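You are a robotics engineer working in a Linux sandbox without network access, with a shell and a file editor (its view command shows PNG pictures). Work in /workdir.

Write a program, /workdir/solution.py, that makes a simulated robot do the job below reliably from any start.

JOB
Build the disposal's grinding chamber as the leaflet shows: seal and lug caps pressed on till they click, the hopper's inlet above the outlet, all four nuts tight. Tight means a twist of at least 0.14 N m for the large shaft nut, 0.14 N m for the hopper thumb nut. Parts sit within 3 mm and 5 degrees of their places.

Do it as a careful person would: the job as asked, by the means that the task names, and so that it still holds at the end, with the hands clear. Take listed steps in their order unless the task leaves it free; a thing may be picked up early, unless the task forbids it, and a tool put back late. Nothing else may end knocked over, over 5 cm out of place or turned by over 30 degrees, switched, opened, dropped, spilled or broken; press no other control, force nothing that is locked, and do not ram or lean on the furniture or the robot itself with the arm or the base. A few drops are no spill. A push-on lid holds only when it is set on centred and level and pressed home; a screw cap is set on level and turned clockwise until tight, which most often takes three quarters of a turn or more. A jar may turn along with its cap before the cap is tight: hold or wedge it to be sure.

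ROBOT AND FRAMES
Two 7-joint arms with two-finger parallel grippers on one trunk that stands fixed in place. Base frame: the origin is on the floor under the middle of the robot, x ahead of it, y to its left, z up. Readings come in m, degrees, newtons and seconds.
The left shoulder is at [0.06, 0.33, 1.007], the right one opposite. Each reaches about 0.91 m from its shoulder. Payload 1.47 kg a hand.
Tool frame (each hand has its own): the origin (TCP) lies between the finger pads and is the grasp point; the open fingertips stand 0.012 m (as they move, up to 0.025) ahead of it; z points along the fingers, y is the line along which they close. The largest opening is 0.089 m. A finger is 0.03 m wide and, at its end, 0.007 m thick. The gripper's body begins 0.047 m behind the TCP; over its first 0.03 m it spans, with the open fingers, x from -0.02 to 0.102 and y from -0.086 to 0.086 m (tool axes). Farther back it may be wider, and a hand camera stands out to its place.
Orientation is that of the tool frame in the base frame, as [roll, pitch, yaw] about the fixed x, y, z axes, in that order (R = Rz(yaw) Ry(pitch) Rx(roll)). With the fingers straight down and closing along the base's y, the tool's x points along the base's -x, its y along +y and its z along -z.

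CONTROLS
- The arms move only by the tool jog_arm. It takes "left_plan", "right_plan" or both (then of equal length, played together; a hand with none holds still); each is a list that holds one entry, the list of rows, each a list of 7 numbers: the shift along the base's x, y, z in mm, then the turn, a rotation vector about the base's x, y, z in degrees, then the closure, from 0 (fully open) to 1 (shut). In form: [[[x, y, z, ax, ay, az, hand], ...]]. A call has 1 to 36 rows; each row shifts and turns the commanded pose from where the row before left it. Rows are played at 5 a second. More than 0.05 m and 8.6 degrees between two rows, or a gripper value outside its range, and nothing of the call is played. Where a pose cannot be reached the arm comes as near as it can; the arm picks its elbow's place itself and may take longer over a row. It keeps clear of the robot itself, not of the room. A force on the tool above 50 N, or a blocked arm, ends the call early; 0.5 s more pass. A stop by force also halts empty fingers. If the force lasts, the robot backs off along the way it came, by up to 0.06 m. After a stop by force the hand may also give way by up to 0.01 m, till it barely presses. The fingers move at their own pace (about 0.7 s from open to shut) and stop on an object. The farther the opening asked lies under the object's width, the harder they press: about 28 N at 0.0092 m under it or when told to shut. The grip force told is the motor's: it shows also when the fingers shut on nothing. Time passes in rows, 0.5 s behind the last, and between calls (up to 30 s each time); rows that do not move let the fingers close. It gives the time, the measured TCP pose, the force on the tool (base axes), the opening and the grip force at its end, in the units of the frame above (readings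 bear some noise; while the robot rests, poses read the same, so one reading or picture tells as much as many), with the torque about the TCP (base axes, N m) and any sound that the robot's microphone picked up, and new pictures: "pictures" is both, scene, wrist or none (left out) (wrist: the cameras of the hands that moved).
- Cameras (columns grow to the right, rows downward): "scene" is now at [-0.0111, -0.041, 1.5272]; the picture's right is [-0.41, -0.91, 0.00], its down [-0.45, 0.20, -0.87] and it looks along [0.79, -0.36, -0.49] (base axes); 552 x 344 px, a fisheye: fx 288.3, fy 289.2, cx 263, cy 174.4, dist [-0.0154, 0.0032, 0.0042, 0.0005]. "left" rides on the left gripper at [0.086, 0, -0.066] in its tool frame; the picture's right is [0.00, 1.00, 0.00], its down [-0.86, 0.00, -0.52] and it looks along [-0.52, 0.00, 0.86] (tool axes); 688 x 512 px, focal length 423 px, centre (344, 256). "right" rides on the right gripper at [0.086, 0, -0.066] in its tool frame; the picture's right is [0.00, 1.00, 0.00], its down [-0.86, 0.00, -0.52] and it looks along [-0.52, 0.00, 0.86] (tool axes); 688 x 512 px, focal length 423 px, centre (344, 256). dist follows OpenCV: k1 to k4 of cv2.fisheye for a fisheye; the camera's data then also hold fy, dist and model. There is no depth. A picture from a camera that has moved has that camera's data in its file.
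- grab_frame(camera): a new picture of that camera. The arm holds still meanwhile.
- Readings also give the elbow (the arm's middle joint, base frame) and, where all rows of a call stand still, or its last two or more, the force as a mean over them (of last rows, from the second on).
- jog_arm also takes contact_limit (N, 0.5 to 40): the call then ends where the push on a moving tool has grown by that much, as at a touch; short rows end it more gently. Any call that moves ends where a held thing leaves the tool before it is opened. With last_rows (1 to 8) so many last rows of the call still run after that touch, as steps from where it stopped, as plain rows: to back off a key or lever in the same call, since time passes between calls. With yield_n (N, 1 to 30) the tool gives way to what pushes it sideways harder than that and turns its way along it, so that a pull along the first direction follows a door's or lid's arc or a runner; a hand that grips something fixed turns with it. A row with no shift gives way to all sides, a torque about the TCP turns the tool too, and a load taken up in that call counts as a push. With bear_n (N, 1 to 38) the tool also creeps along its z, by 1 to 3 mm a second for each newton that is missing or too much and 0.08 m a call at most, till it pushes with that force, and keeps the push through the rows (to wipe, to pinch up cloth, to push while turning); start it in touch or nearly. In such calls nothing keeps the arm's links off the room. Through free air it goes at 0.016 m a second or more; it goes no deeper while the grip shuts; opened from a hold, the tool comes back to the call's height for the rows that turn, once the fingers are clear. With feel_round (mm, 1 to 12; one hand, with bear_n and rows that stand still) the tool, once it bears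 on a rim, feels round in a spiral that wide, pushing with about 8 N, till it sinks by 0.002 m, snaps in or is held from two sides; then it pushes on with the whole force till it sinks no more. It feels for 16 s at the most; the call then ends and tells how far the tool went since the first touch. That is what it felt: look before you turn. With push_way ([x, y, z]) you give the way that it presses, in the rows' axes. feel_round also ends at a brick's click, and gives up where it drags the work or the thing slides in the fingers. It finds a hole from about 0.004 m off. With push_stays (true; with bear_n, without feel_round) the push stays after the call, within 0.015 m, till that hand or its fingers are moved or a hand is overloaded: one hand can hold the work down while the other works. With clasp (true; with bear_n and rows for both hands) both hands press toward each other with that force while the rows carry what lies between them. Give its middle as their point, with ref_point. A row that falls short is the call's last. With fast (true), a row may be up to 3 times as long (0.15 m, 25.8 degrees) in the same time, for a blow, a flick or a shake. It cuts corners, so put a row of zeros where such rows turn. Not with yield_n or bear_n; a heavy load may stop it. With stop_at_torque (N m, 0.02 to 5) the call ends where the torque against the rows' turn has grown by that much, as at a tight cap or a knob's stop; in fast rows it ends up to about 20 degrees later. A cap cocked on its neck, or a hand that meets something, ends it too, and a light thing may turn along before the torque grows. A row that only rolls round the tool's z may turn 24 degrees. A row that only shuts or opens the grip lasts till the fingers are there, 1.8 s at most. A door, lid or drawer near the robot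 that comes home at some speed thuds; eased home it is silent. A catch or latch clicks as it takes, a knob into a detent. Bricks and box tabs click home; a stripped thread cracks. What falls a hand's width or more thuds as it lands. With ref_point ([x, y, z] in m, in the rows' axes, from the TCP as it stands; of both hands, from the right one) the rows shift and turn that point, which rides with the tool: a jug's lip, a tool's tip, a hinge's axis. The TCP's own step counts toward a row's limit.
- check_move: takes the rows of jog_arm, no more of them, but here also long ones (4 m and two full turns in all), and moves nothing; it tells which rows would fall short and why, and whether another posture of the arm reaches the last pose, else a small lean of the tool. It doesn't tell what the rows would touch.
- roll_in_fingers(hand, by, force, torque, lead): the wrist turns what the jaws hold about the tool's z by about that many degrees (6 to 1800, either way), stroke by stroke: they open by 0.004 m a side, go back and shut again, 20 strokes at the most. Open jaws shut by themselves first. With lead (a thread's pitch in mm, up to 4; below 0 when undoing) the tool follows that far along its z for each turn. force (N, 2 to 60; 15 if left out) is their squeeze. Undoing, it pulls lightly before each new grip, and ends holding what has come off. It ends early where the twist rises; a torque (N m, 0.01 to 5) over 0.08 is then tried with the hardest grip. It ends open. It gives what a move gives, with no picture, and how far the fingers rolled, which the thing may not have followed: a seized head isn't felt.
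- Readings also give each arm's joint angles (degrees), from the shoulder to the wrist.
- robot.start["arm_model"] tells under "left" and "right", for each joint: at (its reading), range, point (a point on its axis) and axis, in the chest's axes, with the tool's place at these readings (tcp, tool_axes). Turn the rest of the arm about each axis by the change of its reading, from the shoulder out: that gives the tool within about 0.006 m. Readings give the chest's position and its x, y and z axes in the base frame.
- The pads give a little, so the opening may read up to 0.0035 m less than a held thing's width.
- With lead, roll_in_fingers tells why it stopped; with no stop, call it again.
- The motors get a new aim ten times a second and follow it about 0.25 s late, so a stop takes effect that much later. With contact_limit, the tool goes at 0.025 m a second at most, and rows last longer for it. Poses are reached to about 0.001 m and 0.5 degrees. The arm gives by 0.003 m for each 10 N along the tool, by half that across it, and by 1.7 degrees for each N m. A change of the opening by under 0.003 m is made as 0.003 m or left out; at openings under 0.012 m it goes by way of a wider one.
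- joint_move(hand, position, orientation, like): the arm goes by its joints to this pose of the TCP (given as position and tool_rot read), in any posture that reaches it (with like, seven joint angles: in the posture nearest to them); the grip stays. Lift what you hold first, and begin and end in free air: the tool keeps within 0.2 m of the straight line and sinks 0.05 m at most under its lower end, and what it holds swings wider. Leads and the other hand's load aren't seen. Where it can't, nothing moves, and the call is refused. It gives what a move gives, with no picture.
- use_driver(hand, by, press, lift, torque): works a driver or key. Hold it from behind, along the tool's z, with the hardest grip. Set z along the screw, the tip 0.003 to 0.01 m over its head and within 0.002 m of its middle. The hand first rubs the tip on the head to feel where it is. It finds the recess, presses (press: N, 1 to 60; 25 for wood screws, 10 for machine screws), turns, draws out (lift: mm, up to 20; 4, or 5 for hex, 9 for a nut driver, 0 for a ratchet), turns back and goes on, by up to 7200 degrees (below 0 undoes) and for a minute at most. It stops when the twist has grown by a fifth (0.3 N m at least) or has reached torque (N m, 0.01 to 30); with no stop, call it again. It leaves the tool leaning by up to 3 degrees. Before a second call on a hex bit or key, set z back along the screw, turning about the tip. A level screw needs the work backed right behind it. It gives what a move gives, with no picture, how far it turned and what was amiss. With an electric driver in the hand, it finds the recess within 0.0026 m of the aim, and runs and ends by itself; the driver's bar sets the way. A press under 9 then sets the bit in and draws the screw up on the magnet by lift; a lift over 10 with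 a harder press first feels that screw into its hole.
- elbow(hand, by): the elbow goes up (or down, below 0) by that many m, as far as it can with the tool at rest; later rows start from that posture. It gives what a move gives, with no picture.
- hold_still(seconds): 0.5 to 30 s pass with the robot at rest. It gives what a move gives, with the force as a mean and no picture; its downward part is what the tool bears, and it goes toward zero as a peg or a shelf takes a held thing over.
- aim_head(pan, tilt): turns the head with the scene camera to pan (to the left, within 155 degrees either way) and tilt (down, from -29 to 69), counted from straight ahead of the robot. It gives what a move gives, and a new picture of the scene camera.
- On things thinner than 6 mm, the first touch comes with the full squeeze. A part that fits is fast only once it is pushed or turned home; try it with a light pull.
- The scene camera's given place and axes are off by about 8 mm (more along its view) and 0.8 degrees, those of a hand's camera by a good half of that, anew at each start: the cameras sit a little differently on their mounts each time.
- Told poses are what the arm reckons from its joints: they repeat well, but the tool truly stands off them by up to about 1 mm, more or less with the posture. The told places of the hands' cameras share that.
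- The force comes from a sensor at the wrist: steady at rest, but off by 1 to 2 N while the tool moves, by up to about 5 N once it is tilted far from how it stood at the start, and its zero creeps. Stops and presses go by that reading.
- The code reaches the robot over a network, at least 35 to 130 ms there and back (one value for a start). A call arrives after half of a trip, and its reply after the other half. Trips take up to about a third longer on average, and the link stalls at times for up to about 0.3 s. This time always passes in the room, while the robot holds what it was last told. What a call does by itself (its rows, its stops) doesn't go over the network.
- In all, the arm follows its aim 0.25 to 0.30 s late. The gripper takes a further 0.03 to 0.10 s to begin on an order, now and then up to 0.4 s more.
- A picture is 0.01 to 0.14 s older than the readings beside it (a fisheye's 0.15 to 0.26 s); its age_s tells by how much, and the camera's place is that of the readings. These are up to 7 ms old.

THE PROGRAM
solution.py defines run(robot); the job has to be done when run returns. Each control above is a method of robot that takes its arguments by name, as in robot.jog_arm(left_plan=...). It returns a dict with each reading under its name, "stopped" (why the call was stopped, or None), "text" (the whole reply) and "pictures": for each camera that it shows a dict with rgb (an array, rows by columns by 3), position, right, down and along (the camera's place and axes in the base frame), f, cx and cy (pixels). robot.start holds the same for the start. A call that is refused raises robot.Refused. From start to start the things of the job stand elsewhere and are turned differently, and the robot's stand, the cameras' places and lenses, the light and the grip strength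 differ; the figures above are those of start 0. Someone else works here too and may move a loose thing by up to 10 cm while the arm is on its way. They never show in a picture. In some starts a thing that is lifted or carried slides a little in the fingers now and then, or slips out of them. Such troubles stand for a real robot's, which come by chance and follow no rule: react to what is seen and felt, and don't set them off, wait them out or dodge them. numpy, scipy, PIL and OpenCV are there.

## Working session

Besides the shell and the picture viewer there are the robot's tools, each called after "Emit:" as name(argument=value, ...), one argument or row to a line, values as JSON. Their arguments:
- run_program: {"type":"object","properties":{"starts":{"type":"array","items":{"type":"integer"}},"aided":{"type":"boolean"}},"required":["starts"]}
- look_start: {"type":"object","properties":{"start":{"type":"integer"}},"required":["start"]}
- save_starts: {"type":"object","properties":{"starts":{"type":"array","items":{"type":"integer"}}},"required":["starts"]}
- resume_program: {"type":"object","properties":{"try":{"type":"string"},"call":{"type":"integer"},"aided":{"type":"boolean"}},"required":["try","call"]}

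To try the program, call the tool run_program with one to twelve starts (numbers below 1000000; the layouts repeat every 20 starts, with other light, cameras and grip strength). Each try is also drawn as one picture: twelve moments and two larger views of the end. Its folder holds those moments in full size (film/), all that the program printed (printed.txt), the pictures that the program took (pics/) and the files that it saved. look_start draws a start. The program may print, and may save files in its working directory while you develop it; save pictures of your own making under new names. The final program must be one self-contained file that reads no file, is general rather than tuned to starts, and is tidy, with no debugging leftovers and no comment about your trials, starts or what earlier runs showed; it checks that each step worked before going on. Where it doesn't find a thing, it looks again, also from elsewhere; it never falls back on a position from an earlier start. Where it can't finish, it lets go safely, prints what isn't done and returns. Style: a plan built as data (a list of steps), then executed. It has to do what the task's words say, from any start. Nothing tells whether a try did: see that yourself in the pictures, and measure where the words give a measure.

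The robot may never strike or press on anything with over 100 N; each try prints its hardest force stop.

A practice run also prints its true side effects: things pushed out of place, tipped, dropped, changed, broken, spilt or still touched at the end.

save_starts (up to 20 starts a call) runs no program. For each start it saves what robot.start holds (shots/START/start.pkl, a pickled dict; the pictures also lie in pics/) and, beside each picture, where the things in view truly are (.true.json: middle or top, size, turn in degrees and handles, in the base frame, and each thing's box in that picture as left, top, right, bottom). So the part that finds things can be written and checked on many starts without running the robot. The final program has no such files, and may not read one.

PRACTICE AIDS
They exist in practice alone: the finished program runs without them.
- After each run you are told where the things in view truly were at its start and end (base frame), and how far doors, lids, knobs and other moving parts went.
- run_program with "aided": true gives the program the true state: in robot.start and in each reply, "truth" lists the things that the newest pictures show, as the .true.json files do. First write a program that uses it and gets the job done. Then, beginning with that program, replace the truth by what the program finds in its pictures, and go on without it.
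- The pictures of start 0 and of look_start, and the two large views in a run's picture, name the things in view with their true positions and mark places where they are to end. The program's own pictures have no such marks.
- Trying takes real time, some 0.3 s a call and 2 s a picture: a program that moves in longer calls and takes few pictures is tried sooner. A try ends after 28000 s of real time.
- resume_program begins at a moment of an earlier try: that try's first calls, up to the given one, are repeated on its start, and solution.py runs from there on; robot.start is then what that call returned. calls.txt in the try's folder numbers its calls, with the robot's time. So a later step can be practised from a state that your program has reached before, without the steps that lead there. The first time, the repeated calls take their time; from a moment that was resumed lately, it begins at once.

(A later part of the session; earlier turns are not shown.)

```bash
cd /workdir/src; cat g_build.py
```

```text
# ---------------------------------------------------------------- screwing a nut on

SNUG, ENOUGH, TIGHT = 0.11, 0.16, 0.2     # N m; the job asks for 0.14
GIVE = 0.06                     # mm that the hand yields between strokes for each newton that pushes it aside


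class Wrench:
    """A hand that turns a nut on its thread, stroke by stroke between two azimuths."""

    def __init__(self, arm, grip, pitch, seat, height, low, high):
        self.arm, self.grip, self.pitch = arm, grip, pitch
        self.seat, self.height = seat, height       # the height of the seat, and that of the nut over it as its turns tell
        self.middle, self.span = (low + high) / 2, high - low
        self.wide = grip.width + 5

    def roll(self, angle, opening):
        count = int(abs(angle) / 23) + 1
        return [self.arm.row(self.pitch * angle / count / 360 * UP, angle / count * UP, opening)] * count + [self.arm.row(opening=opening)]

    def wind_back(self):
        arm = self.arm
        level_with_nut = self.seat + max(0, self.height) + self.grip.tips + fingertips(self.grip.width)
        shift = [*arm.reading("force")[:2] * GIVE, level_with_nut - arm.pose[2, 3]]
        return [arm.row(opening=self.wide), arm.row(shift, opening=self.wide),
                *self.roll(self.span / 2 - wrap(yaw_of(arm.pose) - self.middle), self.wide)]

    def run_down(self):
        """Makes a few quick strokes, and tells whether the nut has come snug."""
        arm = self.arm
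        arm.asked = self.grip.width - 4
        rows, onward = self.wind_back(), [arm.row(), *self.roll(-self.span, arm.asked)]
        again = [arm.row(opening=self.wide), *self.roll(self.span, self.wide), *onward]
        repeats = (ROWS - 1 - len(rows) - len(onward)) // len(again)
        stopped = arm.play([*rows, *onward, *again * repeats, arm.row()], stop_at_torque=SNUG)
        print(f"[{self.height:.1f} M{arm.reading('moment')[2]:.2f} F{norm(arm.reading('force')):.0f}]" if stopped else ".", end="")  # dbg
        if stopped and "torque" not in stopped:
            raise Trouble(stopped)
        if not stopped and not arm.grips:
            raise Trouble("the nut is not between the fingers")
        self.height -= self.pitch * self.span * (repeats + 1) / (1 + bool(stopped)) / 360
        return bool(stopped)

    def tighten(self):
        """Turns on in small steps, and tells the greatest twist that was read at rest."""
        arm = self.arm
        arm.play(self.wind_back())
        zero, most = arm.reading("moment")[2], 0.0
        arm.open_to(self.grip.width - 12)
        print("{", end="")  # dbg
        for _ in range(int(min(self.span, 60) / 3)):
            arm.play([arm.row(turn=-3 * UP)])
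            most = max(most, arm.reading("moment")[2] - zero)
            print(round(100 * (arm.reading("moment")[2] - zero)), end=" ")  # dbg
            if most >= TIGHT:
                break
        print("}", end="")  # dbg
        return most

    def screw(self):
        self.arm.play([self.arm.row(-0.5 * UP), *self.roll(-self.span, self.arm.asked)], stop_at_torque=2 * SNUG)
        while self.height > -6 * self.pitch:
            if self.run_down():
                for wanted in (TIGHT, TIGHT, ENOUGH, ENOUGH):
                    if (twist := self.tighten()) >= wanted:
                        print(" stroke", round(self.span))  # dbg
                        return
                    if twist < SNUG / 2:
                        break
        raise Trouble("the nut does not get tight")


# ---------------------------------------------------------------- the steps

SEATED = 2.5                    # the job allows 3
SHAFT_GRIP = Grip(12.4, 12, slack=16)


@dataclass
class Survey:
    """Find a tray to one side of the motor, and its parts."""
    side: float
    tray: Kind
    parts: list
    attempts = 2

    def __str__(self):
        return f"finding the {self.tray.name}"

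    def do(self, builder):
        builder.survey(self.side, self.tray, self.parts)


@dataclass
class Chore:
    """Something that is done to the motor as a whole."""
    text: str
    do: object
    attempts = 3

    def __str__(self):
        return self.text


@dataclass
class Mount:
    """Put a part on. Heights count from its seat, which is given in the frame of the motor or of the fitted `guide`."""
    kind: Kind
    seat: np.ndarray
    entry: float                # the height at which it begins to slide over something
    rests: float = 0.0          # the height up to which it may stay before it is pressed, screwed or let fall
    guide: Kind = MOTOR
    snaps: float = 0.0          # the force with which it is pressed on till it clicks
    pitch: float = 0.0          # of its thread
    drop: float = 0.0           # the height at which the fingers have to let it go
    blind: bool = False         # whether it hides its seat, which is then looked at beforehand
    attempts = 8

    def __str__(self):
        return f"fitting a {self.kind.name}"

    def do(self, builder):
        builder.mount(self)


class Builder(Mover):
    def __init__(self, robot):
        super().__init__(robot)
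        self.home = None                        # where the motor stood, if it has been drawn nearer
        self.part, self.tight = None, False     # the part that is being fitted, and whether it has been screwed tight

    def carry_out(self, step):
        """Does a step. After a mishap it frees the hand, looks where things are now, and goes on from there."""
        for attempt in range(step.attempts):
            try:
                if attempt:
                    self.recover(step)
                return step.do(self)
            except Trouble as trouble:
                print(f"While {step}: {trouble}.")
        raise Trouble("it went wrong too often")

    def release(self, step):
        """Frees the hand that was at work. A part that is down on its seat stays there."""
        if arm := self.active:
            if arm.load and self.over_seat(step) and self.height(step) <= step.rests + 2:
                arm.load = None
            self.free_hand(arm)

    def recover(self, step):
        self.release(step)
        near = self.part and apart(self.part.pose, self.seat(step)) < 60
        if self.motor:
            self.relocate(self.motor, self.arms[1])
        if self.part and not (near and self.locate(self.arms[1], step)):
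            self.relocate(self.part)

    def withdraw(self, step):
        try:
            self.release(step)
            self.clear_hands()
        except Trouble as trouble:
            print(f"The hands are not clear: {trouble}.")

    # where the part is to go

    def guide(self, step):
        return next(thing for thing in (self.motor, *self.fitted) if thing.kind is step.guide)

    def seat(self, step):
        guide = self.guide(step)
        return (guide.pose if guide.kind.period else frame(guide.place, self.motor.pose[:3, :3])) @ step.seat

    def height(self, step):
        return self.part.place[2] - self.seat(step)[2, 3]

    def over_seat(self, step):
        return apart(self.part.pose, self.seat(step)) < SEATED

    def seated(self, step):
        fast = any(arm.clicked for arm in self.arms) if step.snaps else self.tight or not step.pitch
        return fast and self.over_seat(step) and self.height(step) < SEATED + step.drop

    def examine(self, thing, view, turns=(0,)):
        """A thing that has hardly moved, as a picture shows it; it may have made one of the turns."""
        slack, others = [1, 1, 0.5, 0, 0, 2 * bool(thing.kind.period)], self.things(thing)
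        starts = [thing.pose @ level(yaw=turn) for turn in turns] + search(thing.kind, view, thing.place, 6, [yaw_of(thing.pose)])
        return max((fit(thing.kind, pose, [view], slack, others, (4, 3, 2, 1.5, 1, 1)) for pose in starts), key=lambda seen: seen.score)

    def track(self, guide, view):
        """Updates the pose of the motor or a fitted part from a picture, and tells whether it is still about where it was."""
        seen = self.examine(guide, view, (-7, -3.5, 0, 3.5, 7) if guide.kind is FLYWHEEL else (0,))
        print("  track", guide.kind.name.split()[-1], (seen.place - guide.place).round(1), round(wrap(yaw_of(seen.pose) - yaw_of(guide.pose)), 1), round(seen.score, 2))  # dbg
        if seen.score < 0.4:
            return False
        riders = {MOTOR: self.fitted, FLYWHEEL: [t for t in self.fitted if t.kind in (LUG, CAP)]}.get(guide.kind, [])
        for rider in riders:
            rider.pose = seen.pose @ inv(guide.pose) @ rider.pose
        guide.pose = seen.pose
        return True

    def sight(self, guide, view):
        if not self.track(guide, view):
            raise Trouble(f"the {guide.kind.name} is no longer where it was")

    def locate(self, arm, step):
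        """Looks for the part on or over its seat, from several sides if need be, and tells whether it is there."""
        part, tilt = self.part, 5 * bool(step.drop)
        slack = [0.5, 0.5, 4, tilt, tilt, 3 * bool(part.kind.period)]
        for turn in (None, 0, 60, -60):
            view = arm.look() if turn is None else self.overlook(arm, self.seat(step)[:3, 3], 230, turn)
            self.track(self.guide(step), view)
            seat = self.seat(step)
            for height in np.arange(0, step.entry, 5):
                seen = fit(part.kind, shifted(seat, height * UP), [view], slack, self.things(part), WIDE)
                if seen.score > 0.5 and apart(seen.pose, seat) < SEATED and (part.kind.hue is None or has_colour(seen, view)):
                    print("  CONFIRM", turn or "", (seen.place - seat[:3, 3]).round(1), round(wrap(yaw_of(seen.pose) - yaw_of(seat)), 1), round(tilt_of(seen.pose), 1) or "", round(seen.score, 2))  # dbg
                    part.pose = seen.pose
                    return True
        return False

    # fitting a part

    def mount(self, step):
        if not self.part:
            self.part = min((t for t in self.loose if t.kind is step.kind), key=lambda t: apart(t.pose, self.motor.pose))
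            self.tight = self.arms[0].clicked = self.arms[1].clicked = False
        if not self.seated(step) and not (self.locate(self.put_on(step), step) and self.seated(step)):
            raise Trouble("it does not show on its seat")
        self.part.pose = level(self.part.place - self.height(step) * UP, yaw_of(self.part.pose))
        self.loose.remove(self.part)
        self.fitted.append(self.part)
        self.part = None

    def put_on(self, step):
        """Brings the part onto its seat, makes it fast and lets go. Returns the arm that did it."""
        part, strokes = self.part, self.strokes(step) if step.pitch else {}
        facing = {arm: high for arm, (_, high) in strokes.items()}
        goal, lift = shifted(self.seat(step), step.drop * UP), step.entry + HOVER - step.drop
        arm = (self.take_again if self.over_seat(step) else self.fetch)(step, goal, lift, facing)
        if not self.over_seat(step) or self.height(step) > step.rests + 2:
            self.insert(arm, step)
        if step.pitch:
            arm.load = None
            Wrench(arm, step.kind.grip, step.pitch, self.seat(step)[2, 3], self.height(step), *strokes[arm]).screw()
            self.tight = True
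        if step.snaps:
            self.press(arm, step)
        self.let_go(arm, part.kind.grip)
        return arm

    def fetch(self, step, goal, lift, facing):
        route = self.prepare(self.part, goal, lift, facing)
        if step.blind:
            self.travel(route.arm, shifted(goal @ route.give, (lift + 20) * UP), step.kind.grip.wide)
            self.sight(self.guide(step), route.arm.look())
        self.pick(self.part, route)
        return route.arm

    def take_again(self, step, goal, lift, facing):
        """Takes hold of a part that is on the way down to its seat."""
        grip, route = step.kind.grip, self.route(self.part, goal, lift, step.kind.grip.lean, facing, goal)
        if not (arm := route.arm):
            raise Trouble("it is out of reach")
        height = self.height(step)
        self.travel(arm, shifted(self.seat(step) @ route.give, max(step.entry + HOVER, height + 20) * UP), grip.wide - 2)
        self.track(self.guide(step), arm.look())
        self.take_hold(arm, shifted(self.seat(step) @ route.give, height * UP), grip)
        arm.load, arm.hold, arm.taken = self.part, inv(route.give), None
        arm.settle()
        return arm

    def insert(self, arm, step):
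        def lower(limit):
            arm.feel(shifted(arm.pose, (step.drop - 3 - self.height(step)) * UP), 1.8, limit)

        arm.clicked = False
        self.travel(arm, shifted(self.seat(step), (step.entry + HOVER) * UP) @ inv(arm.hold))
        for _ in range(2):
            self.gauge(arm, view := arm.look())
            if not step.blind:
                self.sight(self.guide(step), view)
            tool = self.seat(step) @ inv(arm.hold)
            arm.glide(shifted(tool, (step.entry + 3) * UP), 4)
            arm.feel(shifted(tool, (step.drop - 3) * UP), 1.8)
            print("  down", (self.part.place - self.seat(step)[:3, 3]).round(1), round(arm.reading("force")[2]))  # dbg
            if self.height(step) > step.rests + 1:
                lower(6)
                print("  again", (self.part.place - self.seat(step)[:3, 3]).round(1), round(arm.reading("force")[2]))  # dbg
            if self.height(step) > step.rests + 2 and arm.grips and not step.drop:
                arm.play([arm.row()] * 3, bear_n=8, feel_round=3, push_way=[0, 0, -1])
                print("  FELT", (self.part.place - self.seat(step)[:3, 3]).round(1), arm.reading("force"))  # dbg
                lower(4)
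            missed = step.blind and self.height(step) < step.rests / 2 - 2
            if self.height(step) <= step.rests + 2 and arm.grips and not missed:
                return
            arm.feel(shifted(arm.pose, (step.entry + HOVER - self.height(step)) * UP), 3, 9)
        raise Trouble("it does not go on")

    def press(self, arm, step):
        """Presses the held part on till it clicks. A soft one is let go and pressed on its top."""
        grip = step.kind.grip
        if grip.soft:
            self.let_go(arm, grip, step.kind.shape.high + 4)
            arm.open_to(grip.width - 15)
        start = arm.pose
        for more in (0, 5, 10):
            arm.feel(shifted(start, -40 * UP), 1.5, step.snaps + more)
            print("  press", more, arm.clicked, round(arm.pose[2, 3] - self.seat(step)[2, 3] - fingertips(arm.opening), 1), round(arm.reading("force")[2]))  # dbg
            if grip.soft or not arm.clicked:
                arm.play(arm.rows_to(start, 3))
            if arm.clicked:
                return
        raise Trouble("it does not click")

    def strokes(self, step):
        """For each arm that can turn a nut on its seat, the azimuths between which it can."""
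        seat, grip, strokes = self.seat(step), step.kind.grip, {}
        for arm in self.arms:
            azimuths = arm.radial(seat[:3, 3]) + np.arange(-178, 179, 4)
            tools = [frame(seat[:3, 3]) @ grasp(grip, azimuth, 0) for azimuth in azimuths]
            free = np.isfinite(self.strain(arm, tools, grip.wide - 2, step.entry + HOVER, self.things(self.part)))
            runs = np.flatnonzero(np.diff(np.r_[0, free, 0])).reshape(-1, 2)
            if len(runs) and np.diff(runs).max() > 4:
                first, last = runs[np.diff(runs).argmax()]
                middle, half = (azimuths[first] + azimuths[last - 1]) / 2, min(57, (azimuths[last - 1] - azimuths[first]) / 2)
                strokes[arm] = middle - half, middle + half
        if not strokes:
            raise Trouble("no hand has room to turn it")
        return strokes

    def true_up(self):
        """Turns the flywheel, which has play on its shaft, back by a cap, and then each lug by itself."""
        (wheel,), caps, lugs = ([t for t in self.fitted if t.kind is kind] for kind in (FLYWHEEL, CAP, LUG))
        arm = self.arms[1]
        for _ in range(5):
            view = self.overlook(arm, wheel.place, 200, wrap(yaw_of(self.motor.pose) + 90 - arm.radial(wheel.place), 180))
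            self.sight(self.motor, view)
            self.sight(wheel, view)
            for lug in lugs:
                lug.pose = self.examine(lug, view, range(-12, 13, 6)).pose
            askew = {t: wrap(yaw_of(t.pose) - yaw_of(self.motor.pose), t.kind.period) for t in (wheel, *lugs)}
            print("  askew", np.round(list(askew.values()), 1))  # dbg
            if not (thing := next((t for t in askew if abs(askew[t]) > 2.2), None)):
                return
            self.twiddle(arm, min(caps, key=lambda cap: apart(cap.pose, arm.pose)) if thing is wheel else thing, thing.place, -askew[thing])
        raise Trouble("they stay askew")

    def twiddle(self, arm, part, pivot, angle):
        """Takes hold of a fitted part and turns it about a pivot."""
        grip = part.kind.grip
        tools = [level(part.place, yaw_of(self.motor.pose if part.kind is CAP else part.pose)) @ grasp(grip, azimuth, 0) for azimuth in (0, 180)]
        tool = tools[self.strain(arm, tools, grip.wide, 30, self.things()).argmin()]
        self.travel(arm, shifted(tool, 35 * UP), grip.wide)
        self.take_hold(arm, tool, grip)
        arm.glide(level(pivot, angle) @ level(-pivot) @ arm.pose, 1)
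        self.let_go(arm, grip)

    # the motor as a whole

    def needs(self, motor):
        """The arms and the places of their tools that are the hardest to reach, for a pose of the motor."""
        nuts = [(self.arms[1], motor @ stud @ shifted(grasp(THUMB_NUT.grip, 0, 0), 35 * UP)) for stud in STUDS]
        arm = self.nearest_arm(next(t for t in self.loose if t.kind is GASKET).place)
        return nuts + [(arm, frame(motor[:3, 3] + 45 * UP) @ grasp(GASKET.grip, arm.radial(motor[:3, 3]) - 90, 0, 1))]

    def comfortable(self, motors, margin):
        fine = np.ones(len(motors), bool)
        for column in zip(*map(self.needs, motors)):
            arm = column[0][0]
            places = [pose[:3, 3] + (REACH_MARGIN + margin) * heading(arm.radial(pose[:3, 3])) for _, pose in column]
            fine &= arm.reaches([frame(place, attitude(arm.radial(place))) for place in places])
        return fine

    def draw_motor(self):
        """Pulls the motor by its shaft until the hands reach all its studs."""
        for _ in range(3):
            if self.comfortable([self.motor.pose], 2)[0]:
                return
            back = bearing(-self.motor.place)
            shifts = np.array([far * heading(back + aside) for far in range(15, 181, 5) for aside in range(-60, 61, 6)])
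            shifts = shifts[self.comfortable([shifted(self.motor.pose, shift) for shift in shifts], 10)]
            if not len(shifts):
                break
            base = Shape(*[solid for solid in MOTOR.shape.solids if solid.rough])
            gaps = np.min([self.clearance(base, [shifted(self.motor.pose, share * shift + 8 * UP) for shift in shifts],
                                          self.things(self.motor), 8) for share in (0.5, 1)], 0)
            best = (norm(shifts, axis=1) + 15 * (8 - gaps)).argmin()
            print("DRAW", shifts[best].round(), gaps[best].round())  # dbg
            self.pull(self.arms[1], shifts[best])
        raise Trouble("the motor's studs are out of reach")

    def pull(self, arm, shift):
        grip = SHAFT_GRIP
        tools = [frame(self.motor.place) @ grasp(grip, bearing(shift) + side * turn, lean)
                 for lean in range(0, 31, 5) for turn in (90, 105, 120, 135) for side in (-1, 1)]
        costs = self.strain(arm, tools, grip.wide, 50, self.things()) + np.arange(len(tools))
        if not np.isfinite(costs).any():
            raise Trouble("the motor is out of reach")
        on_shaft = inv(self.motor.pose) @ tools[costs.argmin()]
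        self.travel(arm, shifted(self.motor.pose @ on_shaft, 50 * UP), grip.wide)
        self.sight(self.motor, arm.look())
        self.take_hold(arm, self.motor.pose @ on_shaft, grip)
        self.home = self.motor.place if self.home is None else self.home
        arm.glide(shifted(arm.pose, shift * (1 + 2 / norm(shift))), 4)
        self.let_go(arm, grip, 50)
        self.move_motor(shifted(self.motor.pose, shift))
        self.relocate(self.motor, arm)
        print("  motor", (self.motor.place - self.home).round(1), round(yaw_of(self.motor.pose), 1))  # dbg

    def return_motor(self):
        for _ in range(3):
            if self.home is None or norm(way := (self.home - self.motor.place) * (1, 1, 0)) < 25:
                return
            print("RETURN", way.round(1), round(yaw_of(self.motor.pose), 1))  # dbg
            self.push(way / norm(way), norm(way))
        raise Trouble("the motor is not back in its place")

    def push(self, ahead, distance):
        """Pushes the motor with shut fingers, low on its body so that it can't tip, and without bearing down on it."""
        point = self.motor.place + (55 - FLANGE) * UP - 70 * ahead
        tools = [frame(point - fingertips(0) * axes[:, 2], axes) for axes in (attitude(bearing(ahead), lean) for lean in range(55, 86, 2))]
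        costs = {arm: sum(self.strain(arm, [shifted(tool, -back * ahead) for tool in tools], 0, 0, self.things()) for back in (5, 55))
                 for arm in self.arms}
        arm = min(costs, key=lambda arm: costs[arm].min() + 20 * (arm is not self.active))
        if not np.isfinite(costs[arm]).any():
            raise Trouble("no hand has room to push the motor")
        touch = tools[costs[arm].argmin()]
        print("   lean", arm.side, round(180 - tilt_of(touch)), np.isfinite(costs[arm]).sum(), costs[arm].min().round())  # dbg
        self.travel(arm, shifted(touch, -55 * ahead), 0)
        if arm.feel(shifted(touch, 15 * ahead), 4):
            start, zero = arm.pose, arm.reading("force")
            print("  touch", (arm.pose[:3, 3] - touch[:3, 3]).round(1), end=" ")  # dbg
            for _ in range(int(distance / 5) + 2):
                force = arm.reading("force") - zero
                print(f"{force @ ahead:.0f}/{force[2]:.0f}", end=" ")  # dbg
                if norm(force) > 30 or arm.play([arm.row(5 * ahead + np.clip(0.15 * (force[2] + 2), -1, 1) * UP)]):
                    break
            self.move_motor(shifted(self.motor.pose, apart(arm.pose, start) * ahead))
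        for _ in range(2):
            arm.play(arm.rows_to(shifted(arm.pose, -30 * ahead), 8))
        self.relocate(self.motor, arm)
        print("  back", (self.motor.place - self.home).round(1), round(yaw_of(self.motor.pose), 1))  # dbg

    def clear_hands(self):
        for arm in self.arms:
            self.rest(arm)


# ---------------------------------------------------------------- the plan

PLAN = [
    Chore("finding the motor", Builder.find_motor),
    Survey(-90, PARTS_TRAY, [RING, FLYWHEEL, SEAL, SPACER, SHAFT_NUT, CAP, CAP, LUG, LUG, THUMB_NUT, THUMB_NUT, THUMB_NUT]),
    Survey(90, HOPPER_TRAY, [GASKET, HOPPER]),
    Chore("drawing the motor within reach", Builder.draw_motor),
    Mount(SEAL, level(), entry=50, rests=9, snaps=30),
    Mount(SPACER, level(9 * UP), entry=41),
    Mount(FLYWHEEL, level(19 * UP), entry=31),
    Mount(SHAFT_NUT, level(40 * UP), entry=10, rests=8.5, pitch=1.25),
    *[Mount(LUG, shifted(pin, 4 * UP), entry=15, guide=FLYWHEEL) for pin in PINS],
    *[Mount(CAP, shifted(pin, 13.5 * UP), entry=5.5, rests=2.5, guide=FLYWHEEL, snaps=16) for pin in PINS],
    Chore("truing up the flywheel and its lugs", Builder.true_up),
    Mount(RING, level(), entry=51),
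    Mount(GASKET, level(), entry=51, rests=36.5, drop=34, guide=RING, blind=True),
    Mount(HOPPER, level(8 * UP), entry=43, blind=True),
    *[Mount(THUMB_NUT, shifted(stud, 13 * UP), entry=13, rests=7, pitch=1.0, blind=True) for stud in STUDS],
    Chore("pushing the motor back to its place", Builder.return_motor),
    Chore("clearing the hands", Builder.clear_hands),
]


def run(robot):
    builder = Builder(robot)
    for number, step in enumerate(PLAN):
        try:
            builder.carry_out(step)
        except Trouble as trouble:
            print(f"Stopped while {step}: {trouble}.")
            print("Not done: " + "; ".join(map(str, PLAN[number:])) + ".")
            builder.withdraw(step)
            return
    print("The grinding chamber is built.")
```

```bash
cd /workdir/dev; cat sl.py; cat tr.py; cat calls.py; cat x_log.py; cat o.sh
```

```text
from tr import *
def tool(o,h): return frame(1000*np.array(o[h+'_position']),Rotation.from_euler('xyz',o[h+'_tool_rot'],degrees=True).as_matrix())
def truth(o):
    tr=o.get('truth')
    return [t for v in tr.values() for t in v] if isinstance(tr,dict) else tr or []
if __name__=='__main__':
 for r in sorted(glob.glob('/workdir/runs/%s_*/log.pkl'%sys.argv[1])):
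  run=r.split('/')[-2];L=load(run);first=None;clock=0;out=[];N=0
  for e in L:
    if 'reply' in e and 'left the tool' in (e['reply'].get('stopped') or ''): out.append(f"LEFT {first and first[0].split()[-1]}@{e['n']}+{e['reply']['clock']-(first[2] if first else 0):.0f}s")
    clock=e.get('reply',{}).get('clock',clock)
    if 'state' not in e: continue
    s=e['state'];ld=[x for x in s['things'] if x[2]]
    if not ld: first=None;continue
    n,P=ld[0][:2];c=[t for t in truth(e['reply']) if NAMES.get(t['name']) is KINDS[n]]
    if not c: continue
    t=min(c,key=lambda t:norm(1000*np.array(t['centre'])-P[:3,3]));p=apply(inv(s['tool']),1000*np.array(t['centre']))
    if not first: first=(n,p,clock);N+=1;seen=p
    elif norm(p-seen)>1.9 and s['opening']>2: out.append(f"{n.split()[-1]}@{e['n']}{s['where'][-2][:3]}{(p-seen).round().astype(int).tolist()}t{t.get('tilt')}");seen=p
  print(run,N,*out)
from calls import *
NAMES={'compact disposal motor':MOTOR,'shaft spacer':SPACER,'flywheel':FLYWHEEL,'swivel lug':LUG,'grind ring':RING,'body gasket':GASKET,'hopper':HOPPER,'shaft seal':SEAL,'large shaft nut':SHAFT_NUT,'lug cap':CAP,'hopper thumb nut':THUMB_NUT}
if __name__=='__main__':
  L=load(sys.argv[1])
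  for e in L:
    if 'state' not in e: continue
    s=e['state'];ld=[x for x in s['things'] if x[2]]
    if not ld: continue
    n,P=ld[0][:2];tr=e['reply'].get('truth')
    if isinstance(tr,dict): tr=[t for v in tr.values() for t in v]
    c=[t for t in tr or [] if NAMES.get(t['name']) is KINDS[n]]
    if not c: print(e['n'],n,'no truth');continue
    t=min(c,key=lambda t:norm(1000*np.array(t['centre'])-P[:3,3]))
    ax=spin(yaw_of(s['tool'])*UP)
    print(e['n'],n,s['where'][-2],((1000*np.array(t['centre'])-P[:3,3])@ax).round(1),(1000*np.array(t['foot_top_z'])-P[2,3]).round(1),t.get('yaw'),round(yaw_of(P)),t['size'],round(s['opening'],1))
from lib import *
def load(run): return pickle.load(open(f'/workdir/runs/{run}/log.pkl','rb'))
def show(L,a=0,b=9999):
    for e in L:
        if not a<=e["n"]<=b or "reply" not in e or e['n']==0: continue
        k=e['args'];o=e['reply'];h='left' if 'left_plan' in k or k.get('hand')=='left' or k.get('camera')=='left' else 'right'
        if e['name'] in('hold_still','grab_frame'): continue
        rows=k.get(h+'_plan',[[]])[0];T=Rotation.from_euler('xyz',o[h+'_tool_rot'],degrees=True).as_matrix()
        print(e['n'],'%.0f'%o['clock'],e['name'][:5],h[0],len(rows) or '',np.sum(rows,0)[:6].round(1) if rows else '',{a:b for a,b in k.items() if a in('contact_limit','bear_n','feel_round')} or '','->',(1000*np.array(o[h+'_position'])).round(1),'az%.0f'%bearing(T[:,0]),'w%.1f'%(1000*o[h+'_opening']),'F',np.array(o[h+'_force']),'M%.2f'%o[h+'_moment'][2],(o['stopped'] or '')[:110],*[l for l in o['text'].splitlines() if 'heard' in l])
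KINDS={k.name:k for k in (MOTOR,PARTS_TRAY,HOPPER_TRAY,SEAL,SPACER,FLYWHEEL,SHAFT_NUT,LUG,CAP,RING,GASKET,HOPPER,THUMB_NUT)}
def looks(run,keep=lambda e:True):
    """(entry, view, things, load) for each picture"""
    L=load(run);files=sorted(glob.glob(f'/workdir/runs/{run}/pics/*_[lr]*.png'))[2:];out=[]
    for e,f in zip([e for e in L if 'state' in e],files):
        if not keep(e): continue
        s=e['state'];v=view(f,s['mount']);v.hand=Thing(hand_kind(round(s['opening'])),s['tool'])
        T=[Thing(KINDS[n],p) for n,p,_,_ in s['things']];ld=[t for t,x in zip(T,s['things']) if x[2]]
        out.append((e,v,T,ld[0] if ld else None))
    return out
if __name__=='__main__': show(load(sys.argv[1]),*map(int,sys.argv[2:]))
import pickle as _pk, traceback as _tb
_LOG, _B = [], []
def _state(b): return dict(things=[(t.kind.name, t.pose.copy(), any(t is a.load for a in b.arms), t in b.fitted) for t in b.things()], mounts=[(a.mount.copy(), a.calibrated) for a in b.arms], home=b.home)
class _Logged:
    def __init__(s, r): s.r = r; s.start = r.start; s.Refused = r.Refused; s.n = 0; _LOG.append(dict(name='start', n=0, reply=s.slim(r.start)))
    def slim(s, o): return {**o, 'pictures': {k: {a: b for a, b in p.items() if a != 'rgb'} for k, p in (o.get('pictures') or {}).items()}}
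    def __getattr__(s, name):
        def f(**k):
            s.n += 1
            e = dict(name=name, n=s.n, args=k); _LOG.append(e)
            o = getattr(s.r, name)(**k); e['reply'] = s.slim(o)
            if name == 'grab_frame' and _B:
                b = _B[0]; arm = b.arms[k['camera'] == 'right']
                e['state'] = dict(_state(b), mount=arm.mount.copy(), hold=arm.hold.copy(), tool=arm.pose, opening=arm.opening, where=[f.name for f in _tb.extract_stack()[-6:-2]])
            return o
        return f
_RESUME = None
_init = Builder.__init__
def _i(s, r):
    _init(s, r); _B[:] = [s]
    if _RESUME:
        K = {k.name: k for k in globals().values() if isinstance(k, Kind)}
        for n, p, _, fitted in _RESUME['things']:
            t = Thing(K[n], np.array(p))
            if t.kind is MOTOR: s.motor = t
            else: (s.fitted if fitted else s.loose if t.kind.grip else s.trays).append(t)
        for a, (m, c) in zip(s.arms, _RESUME['mounts']): a.mount, a.calibrated = np.array(m), c
        s.home = None if _RESUME['home'] is None else np.array(_RESUME['home'])
Builder.__init__ = _i
_carry = Builder.carry_out
def _c(b, step):
    k = [s is step for s in PLAN].index(True)
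    if _RESUME and k < _RESUME['step']: return
    _LOG.append(dict(name='step', n=b.robot.n, step=k, saved=_state(b)))
    print(f'#{k}@{b.robot.n}', end=' ')
    _carry(b, step)
Builder.carry_out = _c
_run = run
def run(robot):
    try: _run(_Logged(robot))
    finally: _pk.dump(_LOG, open('log.pkl', 'wb'))
import builtins as _bi
_out = open('out.txt', 'w')
def print(*a, **k):
    _bi.print(*a, **k, file=_out, flush=True)
    if str(a[0] if a else '').startswith(('Stopped', 'The ', 'While')): _bi.print(*a, **k)
# compact output of a run
grep -v "spot\|^Not done\|  grip" /workdir/runs/$1/out.txt | sed 's/\[ */[/g; s/  */ /g; s/ \]/]/g; s/stopped in row [0-9]* ([a-z]* hand)://; s/; the commanded.*//; s/CONFIRM/OK/; s/PICK //; s/ cost / c/' | awk '{printf "%s%s", (/^ /?";":"\n"), $0}' | cut -c1-${2:-700}; echo
```

```bash
cd /workdir/src; cat f_work.py; cat d_arm.py
```

```text
# ---------------------------------------------------------------- moving parts about

REACH_MARGIN = 8.0
HOVER = 8.0


def grasp(grip, azimuth, lean, side=0):
    """The pose of the tool on a part, in the part's frame."""
    axes, lean = attitude(azimuth, lean), np.radians(lean)
    end = side * grip.offset * axes[:, 1] + (grip.tips + FINGER * np.sin(lean)) * UP + 4 * np.tan(lean) * heading(azimuth)
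    return frame(end - fingertips(grip.width) * axes[:, 2], axes)


@dataclass
class Route:
    """How to take a part to a pose: the tool's pose on the part, in the part's frame, when it takes it and when it lets go."""
    cost: float
    arm: Arm = None
    take: np.ndarray = None
    give: np.ndarray = None


class Mover(Bench):
    berth = None                # where the last part was picked up

    def strain(self, arm, tools, opening, lift, obstacles):
        """How awkward each pose of the tool is; infinite where it can't be reached or the hand has no room."""
        tools = np.array(tools)
        joints, fine = arm.solve(tools)
        fine &= arm.reaches([shifted(t, lift * UP + REACH_MARGIN * heading(arm.radial(t[:3, 3]))) for t in tools])
        costs = np.full(len(tools), np.inf)
        if fine.any():
            tools, roll = tools[fine], abs(joints[fine, 6])
            gaps = self.clearance(hand_kind(round(opening), True).shape, [shifted(t, 2.5 * UP) for t in tools], obstacles, 4.0)
            aside = arm.outward * (tools[:, :3, :3] @ WRIST) @ heading(arm.radial(tools[0, :3, 3]) + 90)
            costs[fine] = np.where(gaps > 1.5, 3 * (4 - gaps), np.inf) + 0.02 * roll + 0.1 * (roll - 120).clip(0) + 0.1 * aside.clip(0)
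        return costs

    def route(self, part, goal, lift, most_lean, facing=None, start=None):
        """The easiest way to take a part to the goal pose. `facing` names the arms that may, and their azimuths there."""
        grip, start = part.kind.grip, part.pose if start is None else start
        starts = np.arange(0, 360, grip.step)
        others, opening, best = self.things(part), grip.wide, Route(np.inf)
        for arm in facing or self.arms:
            if max(norm(pose[:2, 3] - arm.shoulder[:2]) for pose in (start, goal)) > 880:
                continue
            ends = np.array([facing[arm] - yaw_of(goal)]) if facing else starts
            misfit = np.where(abs(wrap(starts[:, None] - ends, part.kind.period)) > 1, np.inf, 0) if part.kind.period else 0
            for lean in np.arange(0, most_lean + 1, 5):
                base = lean + 40 * (not arm.calibrated) + 20 * (arm is not self.nearest_arm(start[:3, 3]))
                for side in ((-1, 1) if grip.offset else (0,)) if base < best.cost else ():
                    takes, gives = ([grasp(grip, a, lean, side) for a in angles] for angles in (starts, ends))
                    taking = self.strain(arm, start @ takes, opening, 40, [*others, Thing(part.kind, start)])
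                    if np.isfinite(taking).any():
                        costs = base + misfit + taking[:, None] + self.strain(arm, goal @ gives, opening - 2, lift, others)
                        i, j = np.unravel_index(costs.argmin(), costs.shape)
                        if costs[i, j] < best.cost:
                            best = Route(costs[i, j], arm, takes[i], gives[j])
        return best

    def free_spots(self, part):
        """Places on the trays where a part can be set down, the easiest to reach first."""
        spots = [apply(tray.pose, np.array([x, y, TRAY_FLOOR])) for tray in self.trays
                 for x in range(-90, 91, 30) for y in range(-120, 121, 30)]
        if part.shape.radius > 55:
            spots += [apply(tray.pose, RACK) for tray in self.trays if tray.kind is HOPPER_TRAY]
        room = Shape(Round(min(part.shape.radius, 70) + 2, 2, 30), Round(min(part.shape.radius + 25, 70), 9, 30))
        spots = [spot for spot in spots if self.clearance(room, level(spot), self.things(part))[0] > 0
                 and all(norm(spot[:2] - other.place[:2]) > part.shape.radius + 15 for other in self.loose if other is not part)]
        return sorted(spots, key=lambda spot: norm(spot - self.nearest_arm(spot).shoulder) + 0.3 * norm(spot - part.place))

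    def prepare(self, part, goal, lift, facing):
        """A route for a part to the goal. If no one grasp will do, the part is first set down nearer."""
        if not (route := self.route(part, goal, lift, part.kind.grip.lean, facing)).arm:
            stage, first = self.staging(part, goal, lift, facing)
            self.pick(part, first)
            self.set_down(first.arm, stage)
            if not (route := self.route(part, goal, lift, part.kind.grip.lean, facing)).arm:
                raise Trouble(f"the {part.kind.name} is out of reach")
        if not route.arm.calibrated:
            self.calibrate(route.arm, self.motor)
        return route

    def staging(self, part, goal, lift, facing):
        spots = self.free_spots(part)
        for spot in spots[:3] + spots[3::6]:
            options = []
            for yaw in np.arange(0, part.kind.period or 1, 30):
                stage = level(spot, yaw_of(goal) + yaw)
                if self.clearance(part.shape, shifted(stage, 2 * UP), self.things(part))[0] > 1:
                    onward = self.route(part, goal, lift, part.kind.grip.lean, facing, stage)
                    if onward.arm and (first := self.route(part, stage, 40, 25)).arm:
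                        options.append((first.cost + onward.cost, stage, first))
            if options:
                return min(options, key=lambda option: option[0])[1:]
        raise Trouble(f"the {part.kind.name} is out of reach")

    def spot(self, part, view, reach):
        """Updates the pose of a loose part that should be about where it was."""
        yaw = yaw_of(part.pose)
        found = self.detect(part.kind, view, part.place, reach, but=(part,), yaws=yaw + np.arange(-6, 7, 3) * bool(part.kind.period))
        if not found or abs(wrap(yaw_of(found.pose) - yaw)) > 15:
            raise Trouble(f"the {part.kind.name} is no longer where it was")
        print("  spot", (found.place - part.place).round(2), round(wrap(yaw_of(found.pose) - yaw), 1), round(found.score, 2))  # dbg
        part.pose = found.pose

    def pick(self, part, route):
        arm, grip = route.arm, part.kind.grip
        print("PICK", part.kind.name, arm.side, "cost", round(route.cost, 1), "lean", round(180 - tilt_of(route.take)), "az", round(yaw_of(part.pose @ route.take)), float(arm.readings["clock"]))  # dbg
        height = part.shape.high - grip.tips + 14
        self.travel(arm, self.aloft(arm, part.pose @ route.take), grip.wide)
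        self.spot(part, arm.look(), 12)
        arm.glide(shifted(part.pose @ route.take, max(height, 40) * UP))
        arm.feel(shifted(part.pose @ route.take, height * UP), 4)
        self.spot(part, arm.look(), 8)
        goal = part.pose @ route.take
        if not arm.feel(shifted(goal, (height - 10) * UP), 4) and arm.feel(goal):
            print("  touched", (arm.pose[:3, 3] - goal[:3, 3]).round(1))  # dbg
            arm.rise(1.0)
        if arm.pose[2, 3] > goal[2, 3] + 4:
            raise Trouble(f"the fingers don't get round the {part.kind.name}")
        self.shut(arm, grip)
        self.berth = self.settled(part.kind, part.pose)
        arm.load, arm.hold = part, inv(shifted(goal, (arm.pose[2, 3] - goal[2, 3]) * UP)) @ goal @ inv(route.give)
        arm.taken = None
        self.gauge(arm, arm.look())
        arm.rise(40)
        self.gauge(arm, arm.look())

    def gauge(self, arm, view):
        """Measures how the part sits in the fingers, and checks that it has not slid far in them."""
        part, kind = arm.load, arm.load.kind
        if not arm.grips:
            raise Trouble(f"the {kind.name} has slipped out of the fingers")
        squashed = arm.pose @ np.diag([1, arm.opening / kind.grip.width if kind.grip.soft else 1, 1, 1])
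        pinch = level(apply(arm.pose, (fingertips(kind.grip.width) - 4) * UP), yaw_of(arm.pose))

        def after(turn, down, slack):
            pose = pinch @ frame(-down * UP, spin(turn)) @ inv(pinch) @ squashed @ arm.hold
            return fit(kind, pose, [view], [2, 0.5, *slack, 2 * bool(kind.period)], self.things(part), WIDE, pinch)

        seen = after((0, 0, 0), 0, (1, 0.7, 0.7) if kind.big else (0, 0.3, 0.3))
        if arm.taken:
            slid = ([after((tilt, 0, 0), down, (2, 2, 2)) for tilt, down in ((0, -3), (0, 3), (0, 6), (-5, 0), (5, 0))] if kind.big else
                    [after((0, tilt, 0), 0, (0, 0.3, 8)) for tilt in (-15, 0, 15)])
            seen = max([seen, *(t for t in slid if t.support > (1.6 if kind.big else 1.1) * seen.support)], key=lambda t: t.support)
        hold = inv(squashed) @ seen.pose
        hold = frame(hold[:3, 3], spin(unspin(hold[:3, :3])))
        arm.taken = arm.taken or Thing(kind, hold, seen.score)
        change = inv(arm.taken.pose) @ hold
        print("  firm", (hold[:3, 3] - arm.taken.place).round(1), round(tilt_of(change), 1), round(seen.score, 2))  # dbg
        if seen.score < max(0.35, 0.7 * arm.taken.score) or norm(change[:3, 3]) > (9 if kind.big else 1.6) or tilt_of(change) > 4:
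            raise Trouble(f"the {kind.name} has slid in the fingers")
        part.pose, arm.hold = arm.pose @ hold, hold

    def shut(self, arm, grip):
        """Shuts the fingers, and checks that what they hold has the right width."""
        for more in (0, 3):
            arm.open_to(grip.width - grip.squeeze - more)
            arm.settle()
            if arm.grips:
                break
        print("  grip", round(arm.opening, 1), arm.reading("finger_force"), arm.reading("force"))  # dbg
        if not (arm.grips and -2.8 - 4 * grip.soft < arm.opening - grip.width < 2.8):
            arm.open_to(grip.wide)
            raise Trouble("it is not between the fingers")

    def take_hold(self, arm, tool, grip):
        """Lowers the open fingers round something that is on the motor, and shuts them."""
        if arm.feel(tool, 3) and arm.pose[2, 3] > tool[2, 3] + 3:
            raise Trouble("the fingers don't get round it")
        self.shut(arm, grip)

    def let_go(self, arm, grip, height=30.0):
        arm.load = None
        arm.open_to(grip.wide - 2)
        arm.rise(height, 6)

    def set_down(self, arm, pose):
        part, goal = arm.load, pose @ inv(arm.hold)
        self.travel(arm, shifted(goal, 40 * UP))
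        arm.feel(shifted(goal, -3 * UP))
        self.let_go(arm, part.kind.grip)
        part.pose = pose

    def put_aside(self, arm):
        """Sets the held part down where it came from, or else on a free spot that the hand can reach as it holds it."""
        part, others = arm.load, self.things(arm.load)
        for place in [self.berth[:3, 3], *self.free_spots(part)]:
            poses = [level(place, yaw_of(self.berth) + turn) for turn in range(0, 360, 15)]
            costs = self.strain(arm, [pose @ inv(arm.hold) for pose in poses], part.kind.grip.wide, 40, others)
            costs[self.clearance(part.shape, [shifted(pose, 2 * UP) for pose in poses], others) < 0.5] = np.inf
            if np.isfinite(costs).any():
                return self.set_down(arm, poses[costs.argmin()])
        raise Trouble(f"there is no room to put the {part.kind.name} down")

    def free_hand(self, arm):
        """Draws the hand straight up from what it was at, and puts down what it still holds."""
        arm.settle()
        if not (arm.load and arm.grips):
            arm.load = None
            arm.open_to(arm.opening + 8)
        if arm.feel(self.aloft(arm, arm.pose), 4, 9) and arm.load:
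            self.let_go(arm, arm.load.kind.grip)
        if arm.load:
            self.put_aside(arm)

# ---------------------------------------------------------------- an arm

FULL_OPENING = 89.0
CAMERA = np.array([86.0, 0.0, -66.0])           # in the tool frame
SIGHT = np.array([-0.43, 0.0, 0.903])           # the line of sight that passes just over the fingers
WRIST = np.array([0.0, 0.0, -265.0])
ROLL_LIMIT = 168.0
ROWS = 36


def viewpoint(target, azimuth, lean, distance):
    axes = attitude(azimuth, lean)
    return frame(target - axes @ (CAMERA + distance * SIGHT), axes)


class Arm:
    def __init__(self, robot, side):
        self.robot, self.side, self.readings = robot, side, robot.start
        model = robot.start["arm_model"][side]
        chest = frame(1000 * np.array(robot.start["chest position"]), np.array(robot.start["chest axes"]).T)
        self.zero, self.limits = np.array(model["at"]), np.array(model["range"])
        self.axes = np.array(model["axis"]) @ chest[:3, :3].T
        self.axes /= norm(self.axes, axis=1)[:, None]
        self.pivots = apply(chest, 1000 * np.array(model["point"]))
        self.tool = chest @ frame(1000 * np.array(model["tcp"]), spin(unspin(np.array(model["tool_axes"]).T)))
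        self.shoulder = self.pivots[1]
        self.outward = np.sign(self.shoulder[1])
        self.asked, self.clicked = self.opening, False
        self.mount, self.calibrated = np.eye(4), False
        self.load, self.hold = None, np.eye(4)              # the part in the fingers and its pose in the tool frame
        self.taken = None                                   # how the part first showed there

    # readings

    def reading(self, name):
        return np.array(self.readings[f"{self.side}_{name}"], float)

    @property
    def pose(self):
        return frame(1000 * self.reading("position"), Rotation.from_euler("xyz", self.reading("tool_rot"), degrees=True).as_matrix())

    @property
    def opening(self):
        return 1000 * float(self.reading("opening"))

    @property
    def grips(self):
        """Whether the fingers press on something."""
        return self.reading("finger_force") > 1.5 and self.opening > 2.5

    # kinematics

    def forward(self, joints):
        turned, moved = np.tile(np.eye(3), (len(joints), 1, 1)), np.zeros((len(joints), 3))
        axes, pivots = [], []
        for axis, pivot, angles in zip(self.axes, self.pivots, (joints - self.zero).T):
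            axes.append(turned @ axis)
            pivots.append(turned @ pivot + moved)
            turned = turned @ spin(angles[:, None] * axis)
            moved = pivots[-1] - turned @ pivot
        return turned @ self.tool[:3, :3], turned @ self.tool[:3, 3] + moved, np.stack(axes, 1), np.stack(pivots, 1)

    def solve(self, poses):
        """Joint angles for the tool poses, and whether each is reached."""
        poses = np.reshape(poses, (-1, 4, 4))
        way = poses[:, :3, 3] - self.shoulder
        joints = np.tile([0, 10, 0, 100, 0, 70, 0.0], (len(poses), 1))
        joints[:, 0] = np.sign(self.axes[0, 2]) * np.degrees(np.arctan2(way[:, 1], way[:, 0]))
        turned, _, axes, _ = self.forward(joints)
        camera = np.einsum("nji,nj->ni", turned, poses[:, :3, 0])
        joints[:, 6] = np.degrees(np.arctan2(camera[:, 1], camera[:, 0])) * np.sign((axes[:, 6] * turned[:, :, 2]).sum(1))
        free, lever = [0, 1, 3, 4, 5, 6], 250.0
        for count in range(25):
            if count == 8 and self.side == "right":         # tucks the elbow in, away from the wall cabinet
                joints[:, 2] = np.clip(-2.5 * joints[:, 1], -35, 20)
                joints[:, 0] -= joints[:, 2] / 2
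            turned, place, axes, pivots = self.forward(joints)
            error = np.c_[poses[:, :3, 3] - place, lever * np.radians(unspin(poses[:, :3, :3] @ turned.transpose(0, 2, 1)))]
            slopes = np.concatenate([np.cross(axes, place[:, None] - pivots), lever * axes], 2)[:, free]
            step = np.linalg.solve(slopes @ slopes.transpose(0, 2, 1) + 100 * np.eye(6), slopes @ error[..., None])[..., 0]
            joints[:, free] += np.degrees(step * np.minimum(1, 0.4 / (abs(step).max(1, keepdims=True) + 1e-9)))
            joints[:, 6] = wrap(joints[:, 6])
            joints[:, :6] = joints[:, :6].clip(self.limits[:6, 0] + 3, self.limits[:6, 1] - 3)
            joints[:, 3] = joints[:, 3].clip(30)
        return joints, (norm(error, axis=1) < 0.5) & (abs(joints[:, 6]) < ROLL_LIMIT)

    def reaches(self, poses):
        return self.solve(poses)[1]

    def radial(self, point):
        return bearing(point - self.shoulder)

    def easiest(self, poses):
        """The first of the poses that can be reached without folding the arm up, if there is one."""
        joints, reached = self.solve(poses)
        return next((pose for pose, fine in zip(poses, reached & (joints[:, 3] < 168)) if fine), None)

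    def drawn_in(self, pose):
        """The pose, or the nearest one toward or away from the shoulder that can be reached."""
        outward = heading(self.radial(pose[:3, 3]))
        if (found := self.easiest([shifted(pose, by * outward) for by in sorted(range(-300, 200, 10), key=abs)])) is None:
            raise Trouble(f"the {self.side} arm can't get there")
        return found

    def vantage(self, point, turn, lean, distance):
        """A pose from which the camera sees the point, turned so far from the arm's line and leaning about that much."""
        azimuth = self.radial(point) + turn
        pose = self.easiest([viewpoint(point, azimuth, a, distance) for a in sorted(range(0, 56, 5), key=lambda a: abs(a - lean))])
        return self.drawn_in(viewpoint(point, azimuth, 55 if abs(turn) < 55 else lean, distance)) if pose is None else pose

    # motion

    def call(self, control, **arguments):
        try:
            self.readings = getattr(self.robot, control)(**arguments)
        except self.robot.Refused as refusal:
            raise Trouble(f"{control} was refused: {refusal}") from None
        self.clicked |= bool(re.search(r"heard.*(snap|click)", self.readings["text"]))
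        if self.load:
            self.load.pose = self.pose @ self.hold
        return self.readings["stopped"]

    def row(self, shift=(0, 0, 0), turn=(0, 0, 0), opening=None):
        opening = self.asked if opening is None else opening
        return [float(value) for value in (*shift, *turn, np.clip(1 - opening / FULL_OPENING, 0, 1))]

    def play(self, rows, **options):
        """Plays the rows, and tells why they were stopped, if they were."""
        for first in range(0, len(rows), ROWS):
            if stopped := self.call("jog_arm", **{f"{self.side}_plan": [rows[first:first + ROWS]]}, **options):
                return stopped
        return None

    def rows_to(self, goal, step):
        shift, turn = goal[:3, 3] - self.pose[:3, 3], unspin(goal[:3, :3] @ self.pose[:3, :3].T)
        count = int(max(norm(shift) / step, norm(turn) / 8)) + 1
        return [self.row(shift / count, turn / count)] * count

    def glide(self, goal, step=22.0):
        """Goes straight to the pose through free air."""
        if stopped := self.play(self.rows_to(goal, step)):
            raise Trouble(stopped)

    def rise(self, height, step=12.0):
        self.glide(shifted(self.pose, height * UP), step)

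    def feel(self, goal, step=2.0, limit=4.0):
        """Goes straight toward the pose, and tells whether it touched something."""
        return bool(self.play(self.rows_to(goal, step), contact_limit=limit))

    def swing(self, goal):
        joints = self.solve(goal)[0][0]
        angles = Rotation.from_matrix(goal[:3, :3]).as_euler("xyz", degrees=True)
        if stopped := self.call("joint_move", hand=self.side, position=(goal[:3, 3] / 1000).tolist(),
                                orientation=angles.tolist(), like=joints.tolist()):
            raise Trouble(stopped)

    def open_to(self, opening):
        self.asked = float(np.clip(opening, 0, FULL_OPENING))
        self.play([self.row()])

    def settle(self):
        self.call("hold_still", seconds=0.5)

    def look(self):
        self.settle()
        picture = self.robot.grab_frame(camera=self.side)["pictures"][self.side]
        return View(picture, self.mount, Thing(hand_kind(round(self.opening)), self.pose))
```

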